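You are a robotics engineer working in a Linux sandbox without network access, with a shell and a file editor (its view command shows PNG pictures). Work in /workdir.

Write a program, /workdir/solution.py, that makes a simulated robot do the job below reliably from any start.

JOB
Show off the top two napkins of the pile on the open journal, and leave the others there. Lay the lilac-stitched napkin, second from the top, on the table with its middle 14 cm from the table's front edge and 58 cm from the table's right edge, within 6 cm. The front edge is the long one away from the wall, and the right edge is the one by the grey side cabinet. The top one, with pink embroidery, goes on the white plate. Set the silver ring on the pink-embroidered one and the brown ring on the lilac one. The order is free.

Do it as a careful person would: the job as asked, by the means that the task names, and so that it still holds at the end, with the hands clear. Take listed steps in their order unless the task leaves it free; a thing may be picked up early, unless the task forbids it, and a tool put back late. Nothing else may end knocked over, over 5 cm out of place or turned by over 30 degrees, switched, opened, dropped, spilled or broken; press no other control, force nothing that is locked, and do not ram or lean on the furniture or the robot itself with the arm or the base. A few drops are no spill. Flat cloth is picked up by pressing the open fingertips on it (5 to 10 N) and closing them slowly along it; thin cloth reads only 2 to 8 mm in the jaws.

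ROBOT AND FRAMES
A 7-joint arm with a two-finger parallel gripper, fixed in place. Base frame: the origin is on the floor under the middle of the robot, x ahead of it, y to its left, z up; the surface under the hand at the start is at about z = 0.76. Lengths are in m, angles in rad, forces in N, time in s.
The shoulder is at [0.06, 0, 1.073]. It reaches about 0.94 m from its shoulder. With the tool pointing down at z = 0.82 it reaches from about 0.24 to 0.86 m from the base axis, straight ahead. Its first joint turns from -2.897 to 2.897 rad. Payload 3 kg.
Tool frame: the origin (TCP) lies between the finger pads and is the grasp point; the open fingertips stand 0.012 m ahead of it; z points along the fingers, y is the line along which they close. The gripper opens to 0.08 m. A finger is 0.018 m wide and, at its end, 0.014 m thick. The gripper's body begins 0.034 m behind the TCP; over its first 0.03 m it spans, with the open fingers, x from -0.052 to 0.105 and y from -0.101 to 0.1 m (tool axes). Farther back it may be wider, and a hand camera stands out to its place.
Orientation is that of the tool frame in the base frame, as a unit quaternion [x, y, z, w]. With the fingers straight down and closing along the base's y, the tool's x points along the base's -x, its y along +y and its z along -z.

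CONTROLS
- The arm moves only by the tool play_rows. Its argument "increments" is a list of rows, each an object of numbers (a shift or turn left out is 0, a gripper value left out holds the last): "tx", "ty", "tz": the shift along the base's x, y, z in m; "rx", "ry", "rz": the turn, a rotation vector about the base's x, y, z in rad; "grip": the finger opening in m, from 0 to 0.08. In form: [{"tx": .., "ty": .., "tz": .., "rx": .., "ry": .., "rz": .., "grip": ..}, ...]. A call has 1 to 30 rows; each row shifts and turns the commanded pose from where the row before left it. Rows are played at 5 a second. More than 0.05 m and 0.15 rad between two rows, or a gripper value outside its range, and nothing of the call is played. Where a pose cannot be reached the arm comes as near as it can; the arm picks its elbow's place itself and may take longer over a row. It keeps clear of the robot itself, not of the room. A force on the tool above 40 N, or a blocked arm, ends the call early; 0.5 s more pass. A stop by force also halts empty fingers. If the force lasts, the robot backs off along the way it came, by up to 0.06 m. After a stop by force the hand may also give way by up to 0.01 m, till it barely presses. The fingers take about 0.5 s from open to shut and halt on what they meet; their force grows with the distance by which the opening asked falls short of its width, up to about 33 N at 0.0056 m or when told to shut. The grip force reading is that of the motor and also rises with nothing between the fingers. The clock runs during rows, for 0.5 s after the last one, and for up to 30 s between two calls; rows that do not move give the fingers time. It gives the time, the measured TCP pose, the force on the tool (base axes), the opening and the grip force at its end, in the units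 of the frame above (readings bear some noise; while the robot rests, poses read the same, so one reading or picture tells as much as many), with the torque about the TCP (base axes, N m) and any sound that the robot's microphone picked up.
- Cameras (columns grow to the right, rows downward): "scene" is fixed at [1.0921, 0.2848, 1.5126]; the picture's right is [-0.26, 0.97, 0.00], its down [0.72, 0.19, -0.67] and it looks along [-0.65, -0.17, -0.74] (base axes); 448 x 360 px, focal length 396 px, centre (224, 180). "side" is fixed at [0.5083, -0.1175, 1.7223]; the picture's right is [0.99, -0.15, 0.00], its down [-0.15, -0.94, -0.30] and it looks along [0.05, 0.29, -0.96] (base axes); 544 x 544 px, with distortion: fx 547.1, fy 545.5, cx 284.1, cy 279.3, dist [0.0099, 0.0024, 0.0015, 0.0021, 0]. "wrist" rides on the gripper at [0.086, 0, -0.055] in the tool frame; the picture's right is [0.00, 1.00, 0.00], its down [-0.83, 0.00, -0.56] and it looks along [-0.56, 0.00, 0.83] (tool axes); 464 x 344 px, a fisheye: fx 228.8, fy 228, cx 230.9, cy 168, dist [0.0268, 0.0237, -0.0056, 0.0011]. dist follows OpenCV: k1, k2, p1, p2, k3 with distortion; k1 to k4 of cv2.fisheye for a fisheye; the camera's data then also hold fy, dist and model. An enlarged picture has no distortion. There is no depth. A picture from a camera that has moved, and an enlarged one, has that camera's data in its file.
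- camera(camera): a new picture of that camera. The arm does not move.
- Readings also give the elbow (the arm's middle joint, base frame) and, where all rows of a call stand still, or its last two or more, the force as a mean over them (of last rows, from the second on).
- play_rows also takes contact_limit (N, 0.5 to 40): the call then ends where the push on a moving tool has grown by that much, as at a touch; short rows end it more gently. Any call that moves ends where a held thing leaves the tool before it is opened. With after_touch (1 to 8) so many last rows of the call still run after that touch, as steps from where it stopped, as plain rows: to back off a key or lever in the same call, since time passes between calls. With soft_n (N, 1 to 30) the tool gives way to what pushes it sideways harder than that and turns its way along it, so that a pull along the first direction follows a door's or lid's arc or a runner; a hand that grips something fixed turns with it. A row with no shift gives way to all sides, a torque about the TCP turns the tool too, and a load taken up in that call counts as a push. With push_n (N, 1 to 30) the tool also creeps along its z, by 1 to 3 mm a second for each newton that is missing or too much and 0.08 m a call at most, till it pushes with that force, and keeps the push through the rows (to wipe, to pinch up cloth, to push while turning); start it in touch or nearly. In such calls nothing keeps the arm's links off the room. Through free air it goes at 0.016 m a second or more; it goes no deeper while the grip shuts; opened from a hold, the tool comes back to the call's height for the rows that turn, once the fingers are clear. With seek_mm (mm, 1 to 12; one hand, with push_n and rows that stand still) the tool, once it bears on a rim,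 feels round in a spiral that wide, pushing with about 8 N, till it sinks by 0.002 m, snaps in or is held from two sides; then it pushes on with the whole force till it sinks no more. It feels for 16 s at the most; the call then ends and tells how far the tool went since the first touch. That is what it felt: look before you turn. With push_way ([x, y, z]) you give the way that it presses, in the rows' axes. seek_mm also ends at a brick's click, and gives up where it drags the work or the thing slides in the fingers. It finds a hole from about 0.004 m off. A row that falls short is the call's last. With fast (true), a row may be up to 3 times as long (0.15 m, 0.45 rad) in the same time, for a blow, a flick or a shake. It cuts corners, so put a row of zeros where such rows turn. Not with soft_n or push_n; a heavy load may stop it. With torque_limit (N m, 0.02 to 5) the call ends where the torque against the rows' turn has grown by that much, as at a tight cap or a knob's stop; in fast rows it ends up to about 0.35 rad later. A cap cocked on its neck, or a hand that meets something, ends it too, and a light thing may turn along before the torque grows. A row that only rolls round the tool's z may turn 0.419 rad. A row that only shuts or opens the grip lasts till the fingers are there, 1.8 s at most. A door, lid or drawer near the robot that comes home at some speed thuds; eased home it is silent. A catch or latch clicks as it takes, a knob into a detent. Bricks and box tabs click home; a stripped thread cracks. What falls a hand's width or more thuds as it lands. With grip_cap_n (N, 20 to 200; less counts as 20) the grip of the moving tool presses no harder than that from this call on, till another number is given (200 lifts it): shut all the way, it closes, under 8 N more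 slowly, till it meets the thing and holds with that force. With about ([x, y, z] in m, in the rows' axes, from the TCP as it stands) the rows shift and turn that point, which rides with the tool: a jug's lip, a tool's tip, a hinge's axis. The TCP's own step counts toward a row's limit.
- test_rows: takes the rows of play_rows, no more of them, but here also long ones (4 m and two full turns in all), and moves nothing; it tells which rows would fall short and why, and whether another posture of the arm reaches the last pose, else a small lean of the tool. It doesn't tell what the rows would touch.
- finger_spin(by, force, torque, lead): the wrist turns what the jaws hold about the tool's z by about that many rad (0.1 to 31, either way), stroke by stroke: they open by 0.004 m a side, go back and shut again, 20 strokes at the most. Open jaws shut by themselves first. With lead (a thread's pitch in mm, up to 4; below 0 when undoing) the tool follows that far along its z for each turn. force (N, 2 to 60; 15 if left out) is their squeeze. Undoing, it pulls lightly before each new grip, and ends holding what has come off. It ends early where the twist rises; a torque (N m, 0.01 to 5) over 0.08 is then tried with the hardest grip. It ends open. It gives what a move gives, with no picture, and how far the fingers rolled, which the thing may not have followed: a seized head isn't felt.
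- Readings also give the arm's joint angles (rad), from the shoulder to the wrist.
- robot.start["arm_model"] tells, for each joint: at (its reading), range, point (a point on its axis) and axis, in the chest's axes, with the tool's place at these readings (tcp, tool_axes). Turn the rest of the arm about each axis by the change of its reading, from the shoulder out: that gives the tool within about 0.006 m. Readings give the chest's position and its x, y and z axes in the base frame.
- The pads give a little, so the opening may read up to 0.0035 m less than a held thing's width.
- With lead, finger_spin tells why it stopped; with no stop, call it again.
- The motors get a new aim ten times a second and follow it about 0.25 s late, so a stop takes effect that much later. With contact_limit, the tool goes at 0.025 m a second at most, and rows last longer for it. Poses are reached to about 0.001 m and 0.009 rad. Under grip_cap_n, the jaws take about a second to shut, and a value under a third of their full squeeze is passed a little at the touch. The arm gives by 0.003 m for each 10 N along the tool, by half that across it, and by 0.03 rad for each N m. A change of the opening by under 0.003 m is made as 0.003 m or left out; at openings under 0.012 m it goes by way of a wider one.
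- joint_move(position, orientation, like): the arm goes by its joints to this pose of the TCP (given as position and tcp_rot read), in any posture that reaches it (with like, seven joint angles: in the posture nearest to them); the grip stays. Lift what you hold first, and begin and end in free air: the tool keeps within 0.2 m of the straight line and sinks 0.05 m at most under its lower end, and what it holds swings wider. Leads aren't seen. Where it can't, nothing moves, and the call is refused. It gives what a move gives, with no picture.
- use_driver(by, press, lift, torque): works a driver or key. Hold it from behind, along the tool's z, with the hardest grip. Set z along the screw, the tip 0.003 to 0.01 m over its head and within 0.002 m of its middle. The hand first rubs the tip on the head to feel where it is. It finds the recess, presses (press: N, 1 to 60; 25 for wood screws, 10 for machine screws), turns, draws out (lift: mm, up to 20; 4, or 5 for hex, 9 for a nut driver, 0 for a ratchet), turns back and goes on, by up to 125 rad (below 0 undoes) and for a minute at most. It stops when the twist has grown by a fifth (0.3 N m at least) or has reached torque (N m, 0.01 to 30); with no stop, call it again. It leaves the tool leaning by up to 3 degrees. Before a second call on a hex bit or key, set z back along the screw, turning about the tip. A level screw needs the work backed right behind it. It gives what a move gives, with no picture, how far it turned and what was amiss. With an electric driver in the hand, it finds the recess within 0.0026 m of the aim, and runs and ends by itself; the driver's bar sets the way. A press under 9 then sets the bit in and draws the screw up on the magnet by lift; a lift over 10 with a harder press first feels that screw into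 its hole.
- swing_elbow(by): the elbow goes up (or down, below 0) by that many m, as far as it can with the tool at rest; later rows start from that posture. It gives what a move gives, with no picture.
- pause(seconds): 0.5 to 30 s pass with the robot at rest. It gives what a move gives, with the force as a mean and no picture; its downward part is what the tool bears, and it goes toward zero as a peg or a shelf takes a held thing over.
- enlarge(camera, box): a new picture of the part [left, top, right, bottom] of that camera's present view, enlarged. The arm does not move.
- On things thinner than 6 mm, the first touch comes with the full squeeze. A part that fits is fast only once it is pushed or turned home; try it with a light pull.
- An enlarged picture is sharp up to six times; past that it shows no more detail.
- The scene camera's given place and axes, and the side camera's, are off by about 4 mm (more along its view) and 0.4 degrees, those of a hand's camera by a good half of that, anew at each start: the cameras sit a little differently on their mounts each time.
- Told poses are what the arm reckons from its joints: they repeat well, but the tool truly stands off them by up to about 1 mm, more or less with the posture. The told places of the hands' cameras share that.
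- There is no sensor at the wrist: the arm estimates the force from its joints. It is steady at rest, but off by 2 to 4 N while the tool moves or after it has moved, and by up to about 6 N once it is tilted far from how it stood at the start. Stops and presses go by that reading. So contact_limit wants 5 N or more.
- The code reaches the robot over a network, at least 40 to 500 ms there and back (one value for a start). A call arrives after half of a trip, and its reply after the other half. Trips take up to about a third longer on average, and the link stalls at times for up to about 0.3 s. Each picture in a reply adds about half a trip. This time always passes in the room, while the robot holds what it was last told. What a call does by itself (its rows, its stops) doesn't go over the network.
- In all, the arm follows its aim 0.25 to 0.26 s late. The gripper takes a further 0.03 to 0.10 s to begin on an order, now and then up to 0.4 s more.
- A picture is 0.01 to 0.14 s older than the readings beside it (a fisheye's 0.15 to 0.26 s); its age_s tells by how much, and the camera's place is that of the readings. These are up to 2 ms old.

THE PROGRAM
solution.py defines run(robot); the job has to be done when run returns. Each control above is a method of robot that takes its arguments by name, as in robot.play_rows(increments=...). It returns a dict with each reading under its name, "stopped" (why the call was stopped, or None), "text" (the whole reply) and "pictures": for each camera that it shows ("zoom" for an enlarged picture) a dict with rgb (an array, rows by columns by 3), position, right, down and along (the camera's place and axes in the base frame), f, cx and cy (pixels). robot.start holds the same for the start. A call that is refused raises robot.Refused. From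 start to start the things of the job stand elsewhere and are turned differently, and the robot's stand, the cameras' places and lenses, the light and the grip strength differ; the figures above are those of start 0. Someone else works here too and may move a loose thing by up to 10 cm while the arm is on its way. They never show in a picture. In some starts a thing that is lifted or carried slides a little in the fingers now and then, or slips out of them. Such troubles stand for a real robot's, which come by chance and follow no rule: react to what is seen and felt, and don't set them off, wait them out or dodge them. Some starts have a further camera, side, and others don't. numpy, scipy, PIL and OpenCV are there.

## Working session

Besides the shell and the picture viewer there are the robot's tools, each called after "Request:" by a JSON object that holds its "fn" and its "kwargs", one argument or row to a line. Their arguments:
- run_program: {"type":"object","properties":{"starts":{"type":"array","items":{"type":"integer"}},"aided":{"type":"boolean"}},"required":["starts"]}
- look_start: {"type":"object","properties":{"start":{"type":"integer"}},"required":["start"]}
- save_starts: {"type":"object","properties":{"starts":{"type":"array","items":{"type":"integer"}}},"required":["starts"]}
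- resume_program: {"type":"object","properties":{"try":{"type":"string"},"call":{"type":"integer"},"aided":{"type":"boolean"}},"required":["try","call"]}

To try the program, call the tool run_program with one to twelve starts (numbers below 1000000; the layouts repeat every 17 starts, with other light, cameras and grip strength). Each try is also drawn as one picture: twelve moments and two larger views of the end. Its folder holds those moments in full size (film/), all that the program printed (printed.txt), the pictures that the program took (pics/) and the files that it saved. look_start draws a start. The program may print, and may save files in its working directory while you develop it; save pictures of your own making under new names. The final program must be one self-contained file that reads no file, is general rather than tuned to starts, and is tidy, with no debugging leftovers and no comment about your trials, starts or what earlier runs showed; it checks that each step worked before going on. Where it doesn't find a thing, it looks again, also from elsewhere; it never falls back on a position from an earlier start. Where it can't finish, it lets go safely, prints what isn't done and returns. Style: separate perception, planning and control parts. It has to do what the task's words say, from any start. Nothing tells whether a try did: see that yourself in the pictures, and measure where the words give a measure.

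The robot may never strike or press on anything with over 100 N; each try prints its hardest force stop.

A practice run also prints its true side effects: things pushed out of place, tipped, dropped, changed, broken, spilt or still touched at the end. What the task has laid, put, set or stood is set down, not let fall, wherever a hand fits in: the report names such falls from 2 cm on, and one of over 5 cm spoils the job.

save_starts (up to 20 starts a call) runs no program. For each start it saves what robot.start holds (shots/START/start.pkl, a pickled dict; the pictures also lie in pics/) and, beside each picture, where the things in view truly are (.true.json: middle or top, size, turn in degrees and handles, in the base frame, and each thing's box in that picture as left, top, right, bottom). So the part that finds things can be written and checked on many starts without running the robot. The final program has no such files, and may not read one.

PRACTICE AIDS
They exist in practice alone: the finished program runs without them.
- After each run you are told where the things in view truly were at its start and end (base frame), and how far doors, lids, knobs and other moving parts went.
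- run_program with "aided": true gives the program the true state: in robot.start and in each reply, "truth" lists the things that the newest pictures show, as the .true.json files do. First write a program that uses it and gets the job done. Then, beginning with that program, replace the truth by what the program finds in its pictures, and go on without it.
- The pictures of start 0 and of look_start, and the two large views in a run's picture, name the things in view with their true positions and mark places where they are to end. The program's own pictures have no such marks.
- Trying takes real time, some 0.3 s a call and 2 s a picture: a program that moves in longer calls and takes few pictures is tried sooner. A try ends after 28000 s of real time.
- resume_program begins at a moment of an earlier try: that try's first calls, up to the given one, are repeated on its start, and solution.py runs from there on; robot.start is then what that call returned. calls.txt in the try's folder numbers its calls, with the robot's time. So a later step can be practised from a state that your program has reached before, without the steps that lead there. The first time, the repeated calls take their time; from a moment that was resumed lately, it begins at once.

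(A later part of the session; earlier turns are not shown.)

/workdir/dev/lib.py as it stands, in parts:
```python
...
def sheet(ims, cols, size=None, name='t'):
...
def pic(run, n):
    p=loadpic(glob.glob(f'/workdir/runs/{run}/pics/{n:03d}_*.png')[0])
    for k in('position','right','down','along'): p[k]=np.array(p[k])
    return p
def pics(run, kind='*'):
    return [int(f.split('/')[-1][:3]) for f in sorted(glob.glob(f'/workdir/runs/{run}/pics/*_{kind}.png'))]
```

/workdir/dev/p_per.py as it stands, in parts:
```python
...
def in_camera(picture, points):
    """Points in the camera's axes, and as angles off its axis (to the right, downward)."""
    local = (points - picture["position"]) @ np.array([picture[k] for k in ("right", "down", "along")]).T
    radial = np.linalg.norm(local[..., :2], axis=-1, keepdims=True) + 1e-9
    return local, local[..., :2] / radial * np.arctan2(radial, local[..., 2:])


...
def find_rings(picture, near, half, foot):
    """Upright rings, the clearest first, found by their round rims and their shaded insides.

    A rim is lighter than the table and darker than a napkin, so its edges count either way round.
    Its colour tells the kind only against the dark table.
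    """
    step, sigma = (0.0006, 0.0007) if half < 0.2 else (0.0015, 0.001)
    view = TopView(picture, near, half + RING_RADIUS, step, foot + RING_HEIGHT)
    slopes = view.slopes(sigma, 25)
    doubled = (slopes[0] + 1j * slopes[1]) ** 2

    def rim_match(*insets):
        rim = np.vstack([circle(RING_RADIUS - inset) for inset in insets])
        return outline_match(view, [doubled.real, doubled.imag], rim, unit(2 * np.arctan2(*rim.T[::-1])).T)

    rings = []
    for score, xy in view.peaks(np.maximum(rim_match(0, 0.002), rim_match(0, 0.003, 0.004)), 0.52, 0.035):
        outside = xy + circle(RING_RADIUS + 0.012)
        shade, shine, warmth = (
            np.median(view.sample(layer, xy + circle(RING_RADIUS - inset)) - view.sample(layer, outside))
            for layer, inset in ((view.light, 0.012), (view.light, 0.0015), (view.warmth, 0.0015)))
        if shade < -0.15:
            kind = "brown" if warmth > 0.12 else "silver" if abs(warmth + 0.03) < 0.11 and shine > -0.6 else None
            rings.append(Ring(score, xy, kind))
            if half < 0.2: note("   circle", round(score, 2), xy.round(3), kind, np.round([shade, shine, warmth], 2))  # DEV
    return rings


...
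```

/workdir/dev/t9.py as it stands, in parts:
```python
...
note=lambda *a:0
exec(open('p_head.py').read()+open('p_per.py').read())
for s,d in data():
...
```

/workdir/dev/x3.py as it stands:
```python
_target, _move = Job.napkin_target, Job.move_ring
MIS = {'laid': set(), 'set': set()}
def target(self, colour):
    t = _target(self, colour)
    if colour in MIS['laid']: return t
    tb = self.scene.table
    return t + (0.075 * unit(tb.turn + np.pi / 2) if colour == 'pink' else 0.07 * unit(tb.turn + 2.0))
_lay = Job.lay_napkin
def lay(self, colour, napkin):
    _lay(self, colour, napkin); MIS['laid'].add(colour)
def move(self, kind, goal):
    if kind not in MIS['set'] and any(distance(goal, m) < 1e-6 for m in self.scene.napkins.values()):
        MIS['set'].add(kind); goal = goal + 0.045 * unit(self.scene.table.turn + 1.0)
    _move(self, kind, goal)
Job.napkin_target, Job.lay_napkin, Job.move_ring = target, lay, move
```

Request:
{"fn": "run_program", "kwargs": {
  "starts": [0,8,3],
  "aided": true
}}

```text
start 0: the program ran to its end; ended at 462 s after 379 calls; force stops 0; side effects: none; picture: runs/015_start0/film.png
truly, at the start (base frame, m): pink stitched napkin middle [0.807, 0.101, 0.791], its own corners [[0.72, 0.101, 0.783], [0.723, 0.096, 0.785], [0.726, 0.099, 0.786], [0.724, 0.102, 0.786]], 27% lying open; white plate middle [0.489, -0.034, 0.768], turned 40.0 degrees; lilac stitched napkin middle [0.834, 0.123, 0.79], its own corners [[0.842, 0.209, 0.789], [0.837, 0.207, 0.79], [0.84, 0.204, 0.791], [0.842, 0.205, 0.791]], 27% lying open; table front strip top [0.495, 0.58, 0.76], turned -90.0 degrees; napkin ring middle [0.501, 0.206, 0.774], turned 124.0 degrees; napkin ring middle [0.4, 0.208, 0.774], turned 78.0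 degrees
truly, at the end (base frame, m): pink stitched napkin middle [0.505, -0.068, 0.772], its own corners [[0.433, -0.088, 0.773], [0.434, -0.089, 0.772], [0.437, -0.085, 0.781], [0.441, -0.076, 0.792]], 21% lying open; white plate middle [0.504, -0.052, 0.768], turned 55.0 degrees; lilac stitched napkin middle [0.498, 0.373, 0.771], its own corners [[0.452, 0.431, 0.762], [0.504, 0.442, 0.76], [0.499, 0.447, 0.761], [0.506, 0.447, 0.761]], 15% lying open; table front strip top [0.495, 0.58, 0.76], turned -90.0 degrees; napkin ring middle [0.518, -0.053, 0.782], turned -6.0 degrees; napkin ring middle [0.515, 0.424, 0.777], turned 89.0 degrees; yellow stitched napkin middle [0.865, 0.083, 0.788], its own corners [[0.833, 0.003, 0.783], [0.838, 0.003, 0.785], [0.836, 0.007, 0.786], [0.833, 0.007, 0.786]], 27% lying open; green stitched napkin middle [0.879, 0.16, 0.786], its own corners [[0.904, 0.243, 0.783], [0.899, 0.242, 0.785], [0.901, 0.238, 0.786], [0.904, 0.238, 0.786]], 27% lying open; art journal middle [0.87, 0.116, 0.775], turned -90.0 degrees; right clip lever middle [0.715, 0.021, 0.788], turned to -1.3 degrees (shut -29.0, open 20.0); blue stitched napkin middle [0.917, 0.094, 0.785], its own corners [[1.0, 0.069, 0.783], [0.999, 0.074, 0.785], [0.995, 0.072, 0.786], [0.995, 0.069, 0.786]], 27% lying open; stained plastic board middle [0.877, 0.079, 0.767], turned -90.0 degrees; binder clip middle [0.702, 0.011, 0.78], turned -52.0 degrees; glass work board middle [0.916, 0.201, 0.764], turned -90.0 degrees; napkin box lid middle [0.851, 0.344, 0.808], turned to -0.0 degrees (shut 0.0, open 150.0); clear napkin box middle [0.855, 0.345, 0.795], turned -76.0 degrees
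truly, parts that move: right clip lever turns from -29 (shut) to 20 (open) degrees: -1.3 at the start, -1.3 to -0.7 on the way, -1.3 at the end; napkin box lid turns from 0 (shut) to 150 (open) degrees: -0 at the start, -0 to -0 on the way, -0 at the end; journal cover turns from 180 (shut) to 0 (open) degrees: -0 at the start, -0 to -0 on the way, -0 at the end; left clip lever turns from -29 (shut) to 20 (open) degrees: -1.4 at the start, -1.4 to -1.4 on the way, -1.4 at the end
Not done: the lilac napkin was not found

start 8: the program ran to its end; ended at 891 s after 684 calls; force stops 12, the hardest at 40 N; side effects: none; picture: runs/015_start8/film.png
truly, at the start (base frame, m): pink stitched napkin middle [0.64, 0.43, 0.791], its own corners [[0.579, 0.369, 0.783], [0.584, 0.368, 0.785], [0.584, 0.371, 0.786], [0.581, 0.372, 0.786]], 27% lying open; white plate middle [0.547, 0.051, 0.768], turned -36.0 degrees; lilac stitched napkin middle [0.644, 0.465, 0.79], its own corners [[0.588, 0.531, 0.789], [0.587, 0.526, 0.79], [0.591, 0.526, 0.791], [0.592, 0.529, 0.791]], 27% lying open; table front strip top [0.081, 0.548, 0.76], turned -45.0 degrees; napkin ring middle [0.372, 0.311, 0.774], turned -144.0 degrees; napkin ring middle [0.251, 0.493, 0.774], turned 27.0 degrees; left clip lever middle [0.363, 0.573, 0.788], turned to -1.4 degrees (shut -29.0, open 20.0); binder clip middle [0.348, 0.57, 0.78], turned -78.0 degrees; napkin box lid middle [0.499, 0.632, 0.808], turned to -0.0 degrees (shut 0.0, open 150.0); red stitched napkin middle [0.5, 0.636, 0.786], its own corners [[0.417, 0.615, 0.786], [0.42, 0.612, 0.786], [0.422, 0.616, 0.788], [0.42, 0.619, 0.788]], 27% lying open; clear napkin box middle [0.501, 0.636, 0.795],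 turned -31.0 degrees; journal cover middle [0.526, 0.633, 0.776], turned to -0.0 degrees (shut 180.0, open 0.0)
truly, at the end (base frame, m): pink stitched napkin middle [0.03, 0.52, 0.765], its own corners [[0.054, 0.447, 0.768], [0.057, 0.447, 0.771], [0.002, 0.439, 0.764], [-0.006, 0.445, 0.77]], 26% lying open; white plate middle [0.556, 0.045, 0.768], turned -31.0 degrees; lilac stitched napkin middle [0.163, 0.513, 0.766], its own corners [[0.181, 0.542, 0.76], [0.167, 0.538, 0.761], [0.178, 0.53, 0.761], [0.118, 0.581, 0.761]], 24% lying open; table front strip top [0.081, 0.548, 0.76], turned -45.0 degrees; napkin ring middle [0.02, 0.532, 0.777], turned -124.0 degrees; napkin ring middle [0.162, 0.568, 0.777], turned -3.0 degrees; right clip lever middle [0.633, 0.308, 0.788], turned to -1.3 degrees (shut -29.0, open 20.0); yellow stitched napkin middle [0.695, 0.458, 0.788], its own corners [[0.73, 0.379, 0.783], [0.733, 0.383, 0.785], [0.729, 0.384, 0.786], [0.727, 0.382, 0.786]], 27% lying open; binder clip middle [0.631, 0.292, 0.78], turned -7.0 degrees; art journal middle [0.675, 0.485, 0.775], turned -45.0 degrees; stained plastic board middle [0.706, 0.464, 0.767], turned -45.0 degrees; green stitched napkin middle [0.65, 0.522, 0.786], its own corners [[0.608, 0.599, 0.783], [0.606, 0.594, 0.785], [0.61, 0.593, 0.786], [0.612, 0.596, 0.786]], 27% lying open; blue stitched napkin middle [0.724, 0.503, 0.785], its own corners [[0.8, 0.544, 0.783], [0.795, 0.547, 0.785], [0.794, 0.542, 0.786], [0.796, 0.541, 0.786]], 27% lying open; glass work board middle [0.647, 0.578, 0.764], turned -45.0 degrees; napkin box lid middle [0.5, 0.632, 0.808], turned to -0.0 degrees (shut 0.0, open 150.0); journal cover middle [0.527, 0.633, 0.776], turned to -0.0 degrees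 (shut 180.0, open 0.0)
truly, parts that move: left clip lever turns from -29 (shut) to 20 (open) degrees: -1.4 at the start, -1.4 to -1.4 on the way, -1.4 at the end; napkin box lid turns from 0 (shut) to 150 (open) degrees: -0 at the start, -0 to -0 on the way, -0 at the end; journal cover turns from 180 (shut) to 0 (open) degrees: -0 at the start, -0 to -0 on the way, -0 at the end; right clip lever turns from -29 (shut) to 20 (open) degrees: -1.3 at the start, -1.3 to -0.7 on the way, -1.3 at the end
Not done: the pink napkin was not found
Not done: the lilac napkin was not found

start 3: the program ran to its end; ended at 386 s after 302 calls; force stops 0; side effects: none; picture: runs/015_start3/film.png
truly, at the start (base frame, m): pink stitched napkin middle [0.707, 0.101, 0.791], its own corners [[0.62, 0.101, 0.783], [0.623, 0.097, 0.785], [0.626, 0.099, 0.786], [0.624, 0.102, 0.786]], 27% lying open; white plate middle [0.402, -0.023, 0.768], turned -79.0 degrees; lilac stitched napkin middle [0.734, 0.123, 0.79], its own corners [[0.741, 0.209, 0.789], [0.737, 0.207, 0.79], [0.74, 0.204, 0.791], [0.742, 0.205, 0.791]], 27% lying open; table front strip top [0.395, 0.58, 0.76], turned -90.0 degrees; napkin ring middle [0.385, 0.171, 0.774], turned 169.0 degrees; napkin ring middle [0.511, 0.248, 0.774], turned 73.0 degrees; left clip lever middle [0.612, 0.398, 0.788], turned to -1.4 degrees (shut -29.0, open 20.0); binder clip middle [0.599, 0.406, 0.78], turned -123.0 degrees; napkin box lid middle [0.75, 0.344, 0.808], turned to -0.0 degrees (shut 0.0, open 150.0); right clip lever middle [0.614, 0.02, 0.788], turned to -1.3 degrees (shut -29.0, open 20.0); red stitched napkin middle [0.754, 0.345, 0.786], its own corners [[0.68, 0.39, 0.786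], [0.679, 0.386, 0.786], [0.684, 0.387, 0.788], [0.684, 0.39, 0.788]], 27% lying open; clear napkin box middle [0.754, 0.345, 0.795], turned -76.0 degrees; binder clip middle [0.602, 0.011, 0.78], turned -52.0 degrees; journal cover middle [0.77, 0.325, 0.776], turned to -0.0 degrees (shut 180.0, open 0.0)
truly, at the end (base frame, m): pink stitched napkin middle [0.392, -0.065, 0.773], its own corners [[0.346, -0.084, 0.771], [0.361, -0.086, 0.767], [0.367, -0.097, 0.769], [0.368, -0.104, 0.77]], 18% lying open; white plate middle [0.409, -0.044, 0.768], turned -74.0 degrees; lilac stitched napkin middle [0.395, 0.375, 0.767], its own corners [[0.392, 0.387, 0.76], [0.382, 0.389, 0.761], [0.382, 0.389, 0.762], [0.36, 0.43, 0.761]], 21% lying open; table front strip top [0.395, 0.58, 0.76], turned -90.0 degrees; napkin ring middle [0.397, -0.054, 0.783], turned 54.0 degrees; napkin ring middle [0.425, 0.414, 0.779], turned 93.0 degrees; yellow stitched napkin middle [0.765, 0.082, 0.788], its own corners [[0.733, 0.002, 0.783], [0.738, 0.003, 0.785], [0.736, 0.007, 0.786], [0.734, 0.006, 0.786]], 27% lying open; green stitched napkin middle [0.779, 0.16, 0.786], its own corners [[0.804, 0.243, 0.783], [0.798, 0.242, 0.785], [0.801, 0.238, 0.786], [0.804, 0.238, 0.786]], 27% lying open; art journal middle [0.77, 0.116, 0.775], turned -90.0 degrees; blue stitched napkin middle [0.817, 0.094, 0.785], its own corners [[0.9, 0.069, 0.783], [0.899, 0.074, 0.785], [0.895, 0.072, 0.786], [0.895, 0.069, 0.786]], 27% lying open; stained plastic board middle [0.777, 0.079, 0.767], turned -90.0 degrees; right clip lever middle [0.614, 0.021, 0.788], turned to -1.3 degrees (shut -29.0, open 20.0); glass work board middle [0.816, 0.201, 0.764], turned -90.0 degrees; binder clip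 middle [0.602, 0.011, 0.78], turned -52.0 degrees; napkin box lid middle [0.75, 0.344, 0.808], turned to -0.0 degrees (shut 0.0, open 150.0); journal cover middle [0.77, 0.325, 0.776], turned to -0.0 degrees (shut 180.0, open 0.0)
truly, parts that move: left clip lever turns from -29 (shut) to 20 (open) degrees: -1.4 at the start, -1.4 to -1.4 on the way, -1.4 at the end; napkin box lid turns from 0 (shut) to 150 (open) degrees: -0 at the start, -0 to -0 on the way, -0 at the end; right clip lever turns from -29 (shut) to 20 (open) degrees: -1.3 at the start, -1.3 to -0.7 on the way, -1.3 at the end; journal cover turns from 180 (shut) to 0 (open) degrees: -0 at the start, -0 to -0 on the way, -0 at the end
Not done: the brown ring was not found
```

```bash
cd /workdir; for s in 0 3; do echo == $s; sed -n '/ 6[0-9]\.[0-9] /,$p' runs/015_start$s/log.txt | grep -v "rings.*{}\|corner [01]\|plate (" | cut -c1-130 | sed 's/Napkin(middle=//; s/corner=None//' | head -58; done
```

```text
== 0
  61.9    patch 0.21 0.84
  61.9 napkin pink [0.497 0.042] ([0.4992, 0.0479]), piled=False, )
  61.9    circle 0.73 [0.496 0.195] None [-0.69  0.46  0.12]
  61.9 rings [0.499 0.048] {'silver': ([0.496, 0.195])}
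  88.9 pinched [0.4994 0.0482 0.791 ] 0.005 6.2
 104.8    patch 0.21 0.62
 104.8 napkin pink [ 0.506 -0.047] ([ 0.5116, -0.0546]), piled=False, )
 111.0    circle 0.98 [0.501 0.205] silver [-1.01  0.74 -0.06]
 111.0    circle 0.87 [0.401 0.206] brown [-1.04  0.08  0.29]
 111.0 rings [0.496 0.195] {'silver': ([0.501, 0.205]), 'brown': ([0.401, 0.206])}
 114.2    circle 0.84 [0.499 0.205] silver [-1.24  0.51 -0.05]
 118.2 ring gap [0.5008 0.2055 0.779 ] 0.0449 33.1
 125.5 ring down [ 0.537  -0.016   0.7868] 0.0449 [-0.3, 1.1, 2.7]
 131.0    patch 0.21 0.57
 131.0 napkin pink [ 0.512 -0.055] ([ 0.505 , -0.0703]), piled=False, )
 131.0    circle 0.58 [ 0.534 -0.02 ] silver [-0.6  -0.27  0.02]
 131.0 rings [ 0.505 -0.07 ] {'silver': ([ 0.534, -0.02 ])}
 134.8    circle 0.62 [ 0.537 -0.019] silver [-0.62 -0.3   0.02]
 134.8 rings [ 0.534 -0.02 ] {'silver': ([ 0.537, -0.019])}
 142.5    circle 0.65 [ 0.537 -0.019] silver [-0.62 -0.4   0.02]
 142.5 rings [ 0.537 -0.019] {'silver': ([ 0.537, -0.019])}
 149.5 ring gap [ 0.5372 -0.0187  0.7926] 0.0455 33.2
 155.4 ring down [ 0.5058 -0.0702  0.7953] 0.0455 [-1.2, 2.2, 2.5]
 161.5    patch 0.21 0.58
 161.5 napkin pink [ 0.505 -0.07 ] ([ 0.4762, -0.0757]), piled=False, )
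 161.5    circle 0.66 [ 0.497 -0.068] silver [-0.42 -0.37  0.03]
 161.5 rings [ 0.476 -0.076] {'silver': ([ 0.497, -0.068])}
 166.9    circle 0.61 [ 0.501 -0.071] silver [-0.52 -0.24  0.02]
 166.9 rings [ 0.507 -0.046] {'silver': ([ 0.501, -0.071])}
 168.8    circle 0.64 [ 0.496 -0.068] silver [-0.44 -0.39  0.03]
 168.8 rings [ 0.501 -0.071] {'silver': ([ 0.496, -0.068])}
 173.3    circle 0.57 [ 0.5   -0.072] silver [-0.23 -0.38  0.03]
 177.7 ring gap [ 0.4959 -0.0673  0.7932] 0.0455 32.3
 185.3 ring down [0.501  0.1405 0.7844] 0.0455 [-0.1, 1.7, -0.8]
 203.8 pinched [ 0.4762 -0.0763  0.7801] 0.0046 33.2
 219.6    patch 0.21 0.73
 219.6 napkin pink [ 0.503 -0.053] ([ 0.5161, -0.0506]), piled=False, )
 224.2    circle 0.98 [0.5   0.142] silver [-1.04  0.66 -0.05]
 224.2    circle 0.83 [0.4   0.207] brown [-1.13  0.1   0.27]
 224.2 rings [0.501 0.14 ] {'silver': ([0.5  , 0.142]), 'brown': ([0.4  , 0.207])}
 227.6    circle 0.82 [0.497 0.142] silver [-1.02  0.62 -0.05]
 231.6 ring gap [0.4991 0.1419 0.7793] 0.0455 32.8
 238.2 ring down [ 0.5165 -0.0505  0.7872] 0.0455 [0.6, 1.9, 1.1]
 244.2    patch 0.21 0.8
 244.2 napkin pink [ 0.516 -0.051] ([ 0.5079, -0.0696]), piled=False, )
 244.2    circle 0.68 [ 0.518 -0.052] silver [-0.23 -0.34  0.02]
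 244.2 rings [ 0.508 -0.07 ] {'silver': ([ 0.518, -0.052])}
 249.6 square 0.83 [0.23 0.61 0.15 0.  ]
 249.6 napkin lilac [0.811 0.1  ] ([0.8336, 0.1208]), piled=True, corner=([0.7475, 0.1253]))
 260.5 corner at [0.7491 0.1265] hover [-2.   0.8]
 274.3 pinched [0.7688 0.1254 0.7942] 0.0036 32.9
 280.7    STOP out of reach, approached as far as the arm can: row 12 (row 12: joint 1 at its end (1 is at the shoulder); short by
 296.4    STOP out of reach, approached as far as the arm can: row 1 (row 1: joint 1 at its end (1 is at the shoulder); short by 0
 297.4    STOP out of reach, approached as far as the arm can: row 2 (row 2: joint 1 at its end (1 is at the shoulder); short by 0
 304.9    patch 0.7 0.65
 304.9 napkin lilac [0.657 0.456] ([0.6263, 0.4221]), piled=False, )
 326.1 pinched [0.6268 0.4233 0.7781] 0.0063 12.4
 347.1    patch 0.7 0.62
== 3
  69.0 mount [-3.6  1.2]
  71.8 corner at [0.6197 0.0993] hover [-1.2  0. ]
  81.8 pinched [0.6397 0.0994 0.7953] 0.0031 27.9
  89.1 plate None
 103.1    patch 0.21 1.17
 103.1 napkin pink [0.397 0.058] ([0.4095, 0.0462]), piled=False, )
 127.5 pinched [0.4098 0.0464 0.7905] 0.0064 10.2
 144.8    patch 0.21 0.83
 144.8 napkin pink [ 0.405 -0.05 ] ([ 0.3968, -0.0404]), piled=False, )
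 150.6    circle 0.98 [0.383 0.22 ] silver [-0.97  0.78 -0.04]
 150.6    circle 0.85 [0.51  0.247] brown [-1.21  0.22  0.24]
 150.6 rings [0.379 0.217] {'silver': ([0.383, 0.22 ]), 'brown': ([0.51 , 0.247])}
 154.4    circle 0.95 [0.382 0.219] silver [-1.17  0.95 -0.06]
 158.7 ring gap [0.383  0.2197 0.7789] 0.0448 27.9
 165.8 ring down [ 0.4212 -0.0017  0.7886] 0.0448 [1.9, -0.4, -0.7]
 171.7    patch 0.21 0.65
 171.7 napkin pink [ 0.397 -0.04 ] ([ 0.3935, -0.0548]), piled=False, )
 171.7    circle 0.53 [ 0.421 -0.004] silver [-0.55 -0.24  0.03]
 171.7 rings [ 0.394 -0.055] {'silver': ([ 0.421, -0.004])}
 176.6    circle 0.62 [ 0.42  -0.004] silver [-0.65 -0.24  0.02]
 176.6 rings [ 0.421 -0.004] {'silver': ([ 0.42 , -0.004])}
 182.2    circle 0.59 [ 0.421 -0.006] silver [-0.56 -0.01  0.01]
 185.9 ring gap [ 0.4198 -0.0048  0.7935] 0.0454 27.5
 192.8 ring down [ 0.3941 -0.0555  0.7967] 0.0454 [0.9, 1.7, 1.4]
 199.2    patch 0.21 0.6
 199.2 napkin pink [ 0.394 -0.055] ([ 0.3925, -0.0689]), piled=False, )
 199.2    circle 0.62 [ 0.396 -0.053] silver [-0.5  -0.47  0.02]
 199.2 rings [ 0.393 -0.069] {'silver': ([ 0.396, -0.053])}
 205.0 square 0.88 [0.23 0.63 0.17 0.01]
 205.0 napkin lilac [0.707 0.098] ([0.7344, 0.12  ]), piled=True, corner=([0.6483, 0.1245]))
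 217.2 corner at [0.6483 0.1253] hover [0.  0.8]
 230.0 pinched [0.6671 0.1249 0.7954] 0.0036 28.2
 254.9    patch 0.7 0.9
 254.9 napkin lilac [0.372 0.447] ([0.3648, 0.4426]), piled=False, )
 274.9 pinched [0.3644 0.4434 0.7754] 0.0073 7.6
 292.0    patch 0.7 0.71
 292.0 napkin lilac [0.398 0.377] ([0.3985, 0.3735]), piled=False, )
 294.9    circle 0.85 [0.51  0.247] brown [-0.87  0.1   0.34]
 294.9 rings [0.51  0.247] {'brown': ([0.51 , 0.247])}
 298.9    circle 0.78 [0.509 0.247] brown [-1.12  0.01  0.33]
 303.2 ring gap [0.5092 0.2471 0.7791] 0.0442 27.6
 310.2 ring down [0.4222 0.4119 0.783 ] 0.0442 [1.6, 0.0, 3.0]
 316.1    patch 0.7 0.72
 316.1 napkin lilac [0.399 0.373] ([0.3908, 0.3685]), piled=False, )
 316.1    circle 0.7 [0.426 0.413] brown [-0.43  0.08  0.33]
 316.1 rings [0.391 0.368] {'brown': ([0.426, 0.413])}
 351.3 stock Table(corner=([ 0.2609, -0.2041]), turn=(0.004363323129985824)) [ 0.408 -0.045] {'silver': ([ 0.3955, -0.0527]), 'bro
 362.2    circle 0.65 [ 0.396 -0.055] silver [-0.38 -0.47  0.02]
 362.2 rings [ 0.394 -0.057] {'silver': ([ 0.396, -0.055])}
 373.0    circle 0.66 [ 0.394 -0.052] silver [-0.58 -0.36  0.01]
 373.0 rings [ 0.394 -0.057] {'silver': ([ 0.394, -0.052])}
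 378.4    patch 0.21 0.74
 378.4 napkin pink [ 0.393 -0.069] ([ 0.3974, -0.0607]), piled=False, )
 378.4    circle 0.66 [ 0.396 -0.055] silver [-0.4  -0.46  0.02]
 378.4 rings [ 0.397 -0.061] {'silver': ([ 0.396, -0.055])}
 384.5 pile {'pink': 2, 'lilac': 4, 'blue': 222, 'green': 466, 'yellow': 344}
```

View /workdir/runs/015_start8/film.png

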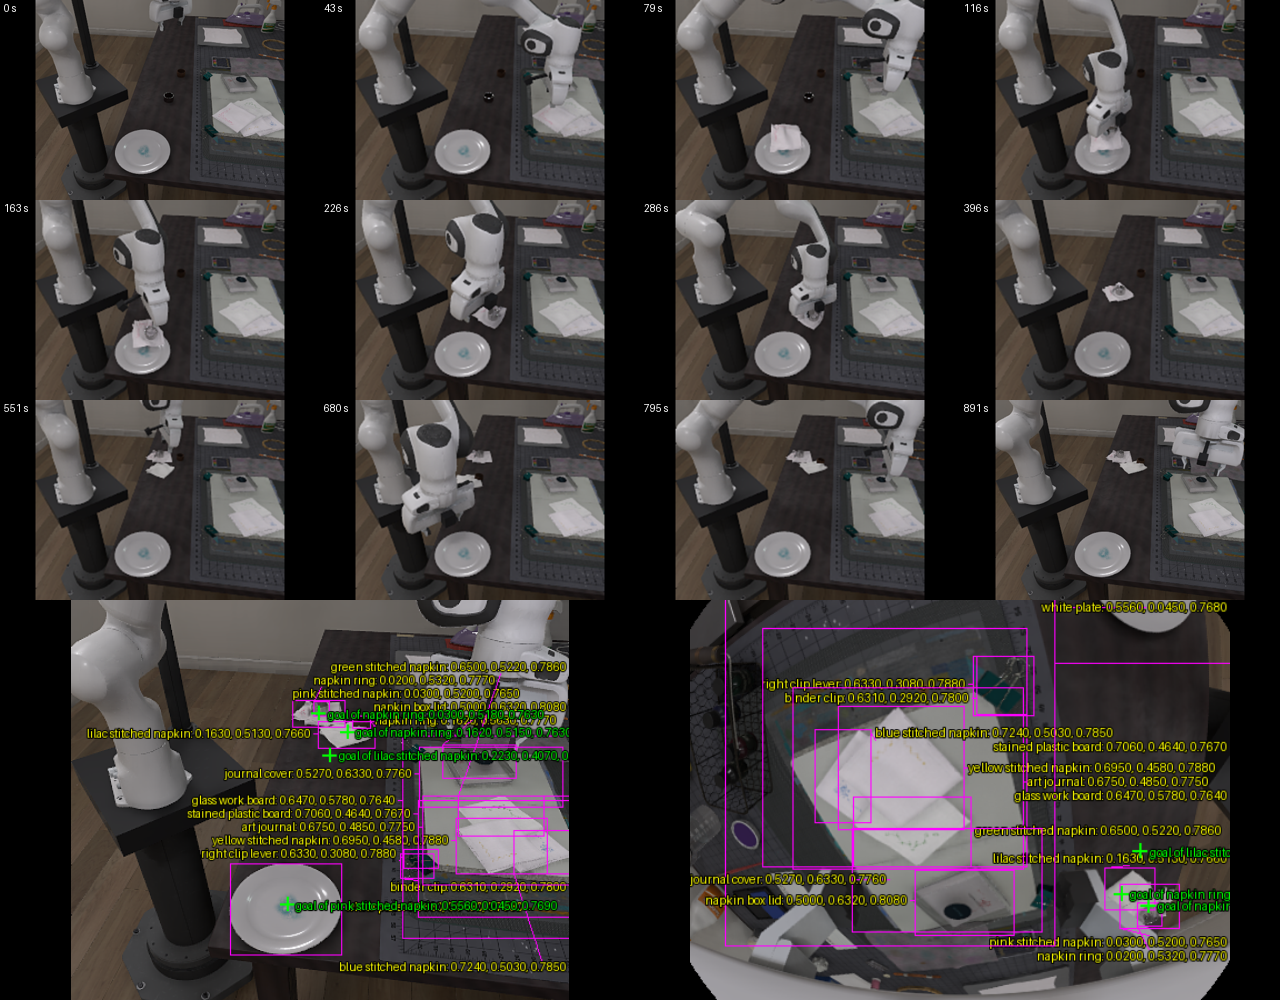

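```bash
cd /workdir; grep "ring gap\|pinched\|STOP" runs/015_start8/log.txt | cut -c1-110 | head -24; python3 - <<'E'
import pickle
s=pickle.load(open('/workdir/shots/0/start.pkl','rb'))
print([k for k in s]); print([j['range'] for j in s['arm_model']['joints']] if 'joints' in s['arm_model'] else s['arm_model'])
E
cd dev; cat > t10.py <<'E'
from lib import *
import re
out=[]
note=lambda *a:out.append(a)
exec(open('p_head.py').read()+open('p_per.py').read().replace('if shade < -0.15:','if True:'))
for run in ['014_start204','014_start209','014_start212','014_start213','015_start3','015_start0']:
    for n in pics(run,'zoom'):
        p=pic(run,n)
        if p['position'][2]<0.97: continue
        c=p['position']+p['along']*(0.77-p['position'][2])/p['along'][2]
        out.clear(); find_rings(p,c[:2],.15,.763)
        for o in out:
            if o[4][0]>-0.15: print(run,n,*o[1:])
E
python3 t10.py
```

```text
  54.7 pinched [0.5936 0.3819 0.7952] 0.0036 20.4
 111.3 ring gap [0.2853 0.3597 0.7785] 0.0452 20.3
 182.9 ring gap [0.5147 0.1118 0.7966] 0.0455 21.0
 209.1 pinched [0.4846 0.0822 0.7874] 0.0 15.9
 285.9 ring gap [0.4729 0.2519 0.7883] 0.0452 19.8
 308.9    STOP stopped in row 16: the force on the tool passed its limit at 40 N (the readings are from after 
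 311.0    STOP stopped in row 7: the force on the tool passed its limit at 40 N (the readings are from after t
 313.9    STOP stopped in row 11: the force on the tool passed its limit at 40 N (the readings are from after 
 316.6    STOP stopped in row 8: the force on the tool passed its limit at 40 N (the readings are from after t
 318.5    STOP stopped in row 5: the force on the tool passed its limit at 40 N (the readings are from after t
 320.5    STOP stopped in row 6: the force on the tool passed its limit at 40 N (the readings are from after t
 323.6 pinched [0.4606 0.2554 0.7722] 0.0 15.6
 385.6    STOP out of reach, approached as far as the arm can: row 5 (row 5: the arm would meet the robot's bo
 462.0 ring gap [0.25   0.4932 0.7794] 0.0446 19.9
 496.1 pinched [0.5957 0.4195 0.7952] 0.0046 3.6
 536.0 ring gap [0.3078 0.3156 0.7791] 0.0462 19.9
 571.6 pinched [0.158  0.4296 0.7754] 0.0059 7.4
 603.6 ring gap [0.116  0.6053 0.7796] 0.0446 20.1
 629.4 ring gap [0.2177 0.4595 0.7878] 0.0452 20.7
 653.4 ring gap [0.2331 0.414  0.7876] 0.0452 19.5
 741.8 ring gap [0.2147 0.3693 0.7876] 0.0452 19.3
 765.2    STOP stopped in row 7: the force on the tool passed its limit at 40 N (the readings are from after t
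 766.9    STOP stopped in row 5: the force on the tool passed its limit at 40 N (the readings are from after t
 768.5    STOP stopped in row 5: the force on the tool passed its limit at 40 N (the readings are from after t
['stopped', 'text', 'time_s', 'position', 'tcp_rot', 'contact_force', 'torque', 'finger_gap', 'finger_force', 'joint angles', 'elbow', 'chest position', 'chest axes', 'pictures', 'arm_model']
{'at': [0.73827, -0.37071, 0.01484, 2.46126, 0.00716, 1.05191, 0.74944], 'range': [[-2.86234, 2.86234], [-1.72788, 1.72788], [-2.86234, 2.86234], [0.10472, 3.03687], [-2.86234, 2.86234], [-0.57596, 3.12414], [-3.64774, 2.07694]], 'point': [[0.06, 0.0, 0.0], [0.06, 0.0, 0.0], [-0.0247, -0.077, 0.2945], [0.0314, -0.0244, 0.3244], [0.3051, 0.2308, 0.2053], [0.3051, 0.2308, 0.2053], [0.3695, 0.2907, 0.0982]], 'axis': [[0.0, 0.0, 1.0], [-0.673, 0.7397, 0.0], [-0.2679, -0.2438, 0.9321], [-0.6831, 0.7303, -0.0054], [0.6356, 0.591, -0.4967], [-0.6806, 0.7327, 0.0008], [-0.0012, 0.0, -1.0]], 'slides': [False, False, False, False, False, False, False], 'tcp': [0.3694, 0.2907, -0.0018], 'tool_axes': [[-1.0, 0.0008, 0.0012], [0.0008, 1.0, 0.0], [-0.0012, 0.0, -1.0]]}
015_start3 66 0.56 [0.379 0.215] silver [0.   0.74 0.  ]
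015_start3 275 0.69 [0.416 0.403] silver [ 0.54 -0.28  0.03]
015_start3 288 0.8 [0.429 0.41 ] brown [ 0.51 -0.33  0.3 ]
015_start3 313 0.71 [0.416 0.403] silver [ 0.55 -0.29  0.03]
015_start3 322 0.82 [0.429 0.41 ] brown [ 0.52 -0.32  0.29]
015_start0 407 0.6 [ 0.519 -0.045] silver [-0.09 -0.04  0.02]
```

```bash
cd /workdir; awk '$1>54 && $1<290' runs/015_start8/log.txt | grep "patch\|napkin\|ring gap\|ring down\|pinched" | cut -c1-110 | sed 's/Napkin(middle=//; s/, piled.*//'; grep -h "patch 0.21" runs/01[14]*/log.txt | awk '{printf "%s ", $4}'; cd dev; cat > t11.py <<'E'
from lib import *
note=lambda *a:0
exec(open('p_head.py').read()+open('p_per.py').read())
run='015_start8'; T={}
for l in open(f'/workdir/runs/{run}/calls.txt'):
    w=l.split()
    if w and w[0].isdigit(): T[int(w[0])]=float(w[1])
ns=[n for n in pics(run,'zoom') if 60<T.get(n,0)<290]; print([(n,T[n]) for n in ns])
ims=[pic(run,n)['rgb'] for n in ns[:15]]
sheet(ims,5,240)
E
python3 t11.py
```

```text
  54.7 pinched [0.5936 0.3819 0.7952] 0.0036 20.4
  75.4 napkin pink [0.502 0.104] None
  79.6 napkin pink [0.645 0.434] None
  85.5    patch 0.21 1.24
  85.5 napkin pink [0.568 0.104] ([0.5204, 0.0733])
 111.3 ring gap [0.2853 0.3597 0.7785] 0.0452 20.3
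 119.2 ring down [0.5114 0.1179 0.796 ] 0.0446 [-2.3, -1.4, 0.5]
 125.4 napkin pink [0.52  0.073] None
 129.8 napkin pink [0.645 0.434] None
 134.1    patch 0.21 0.46
 136.8 napkin pink [0.568 0.104] None
 141.6 napkin pink [0.496 0.512] None
 146.7    patch 0.21 1.13
 150.0    patch 0.21 0.43
 150.0 napkin pink [0.508 0.   ] ([0.485, 0.082])
 182.9 ring gap [0.5147 0.1118 0.7966] 0.0455 21.0
 189.9 ring down [0.4721 0.2532 0.7886] 0.0452 [-0.9, 0.6, 1.0]
 209.1 pinched [0.4846 0.0822 0.7874] 0.0 15.9
 216.4 napkin pink [0.485 0.082] None
 220.8 napkin pink [0.645 0.434] None
 225.2 napkin pink [0.568 0.104] None
 229.7 napkin pink [0.496 0.512] None
 234.8 napkin pink [0.508 0.   ] None
 239.8 napkin pink [0.485 0.082] None
 244.6 napkin pink [0.645 0.434] None
 248.8    patch 0.7 0.51
 252.9    patch 0.7 0.95
 252.9 napkin pink [0.568 0.104] ([0.4597, 0.2541])
 285.9 ring gap [0.4729 0.2519 0.7883] 0.0452 19.8
0.87 0.98 0.98 0.95 1.04 1.01 0.91 1.01 1.01 0.92 0.94 0.93 0.88 0.97 0.97 0.9 0.96 0.96 0.93 1.0 0.99 0.97 1.03 1.03 0.9 0.97 0.97 0.94 0.93 0.94 0.89 0.96 0.96 0.94 1.03 1.03 [(63, 88.6), (68, 93.9), (73, 98.8), (81, 104.5), (91, 122.3), (96, 125.9), (115, 147.0), (120, 150.5), (124, 154.1), (129, 157.5), (133, 160.4), (138, 165.8), (142, 170.7), (153, 194.1), (157, 197.6), (167, 216.4), (184, 235.1), (198, 252.0), (202, 255.5), (206, 258.8), (211, 261.6), (215, 265.1), (220, 271.0), (224, 274.4), (228, 285.9)]
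```

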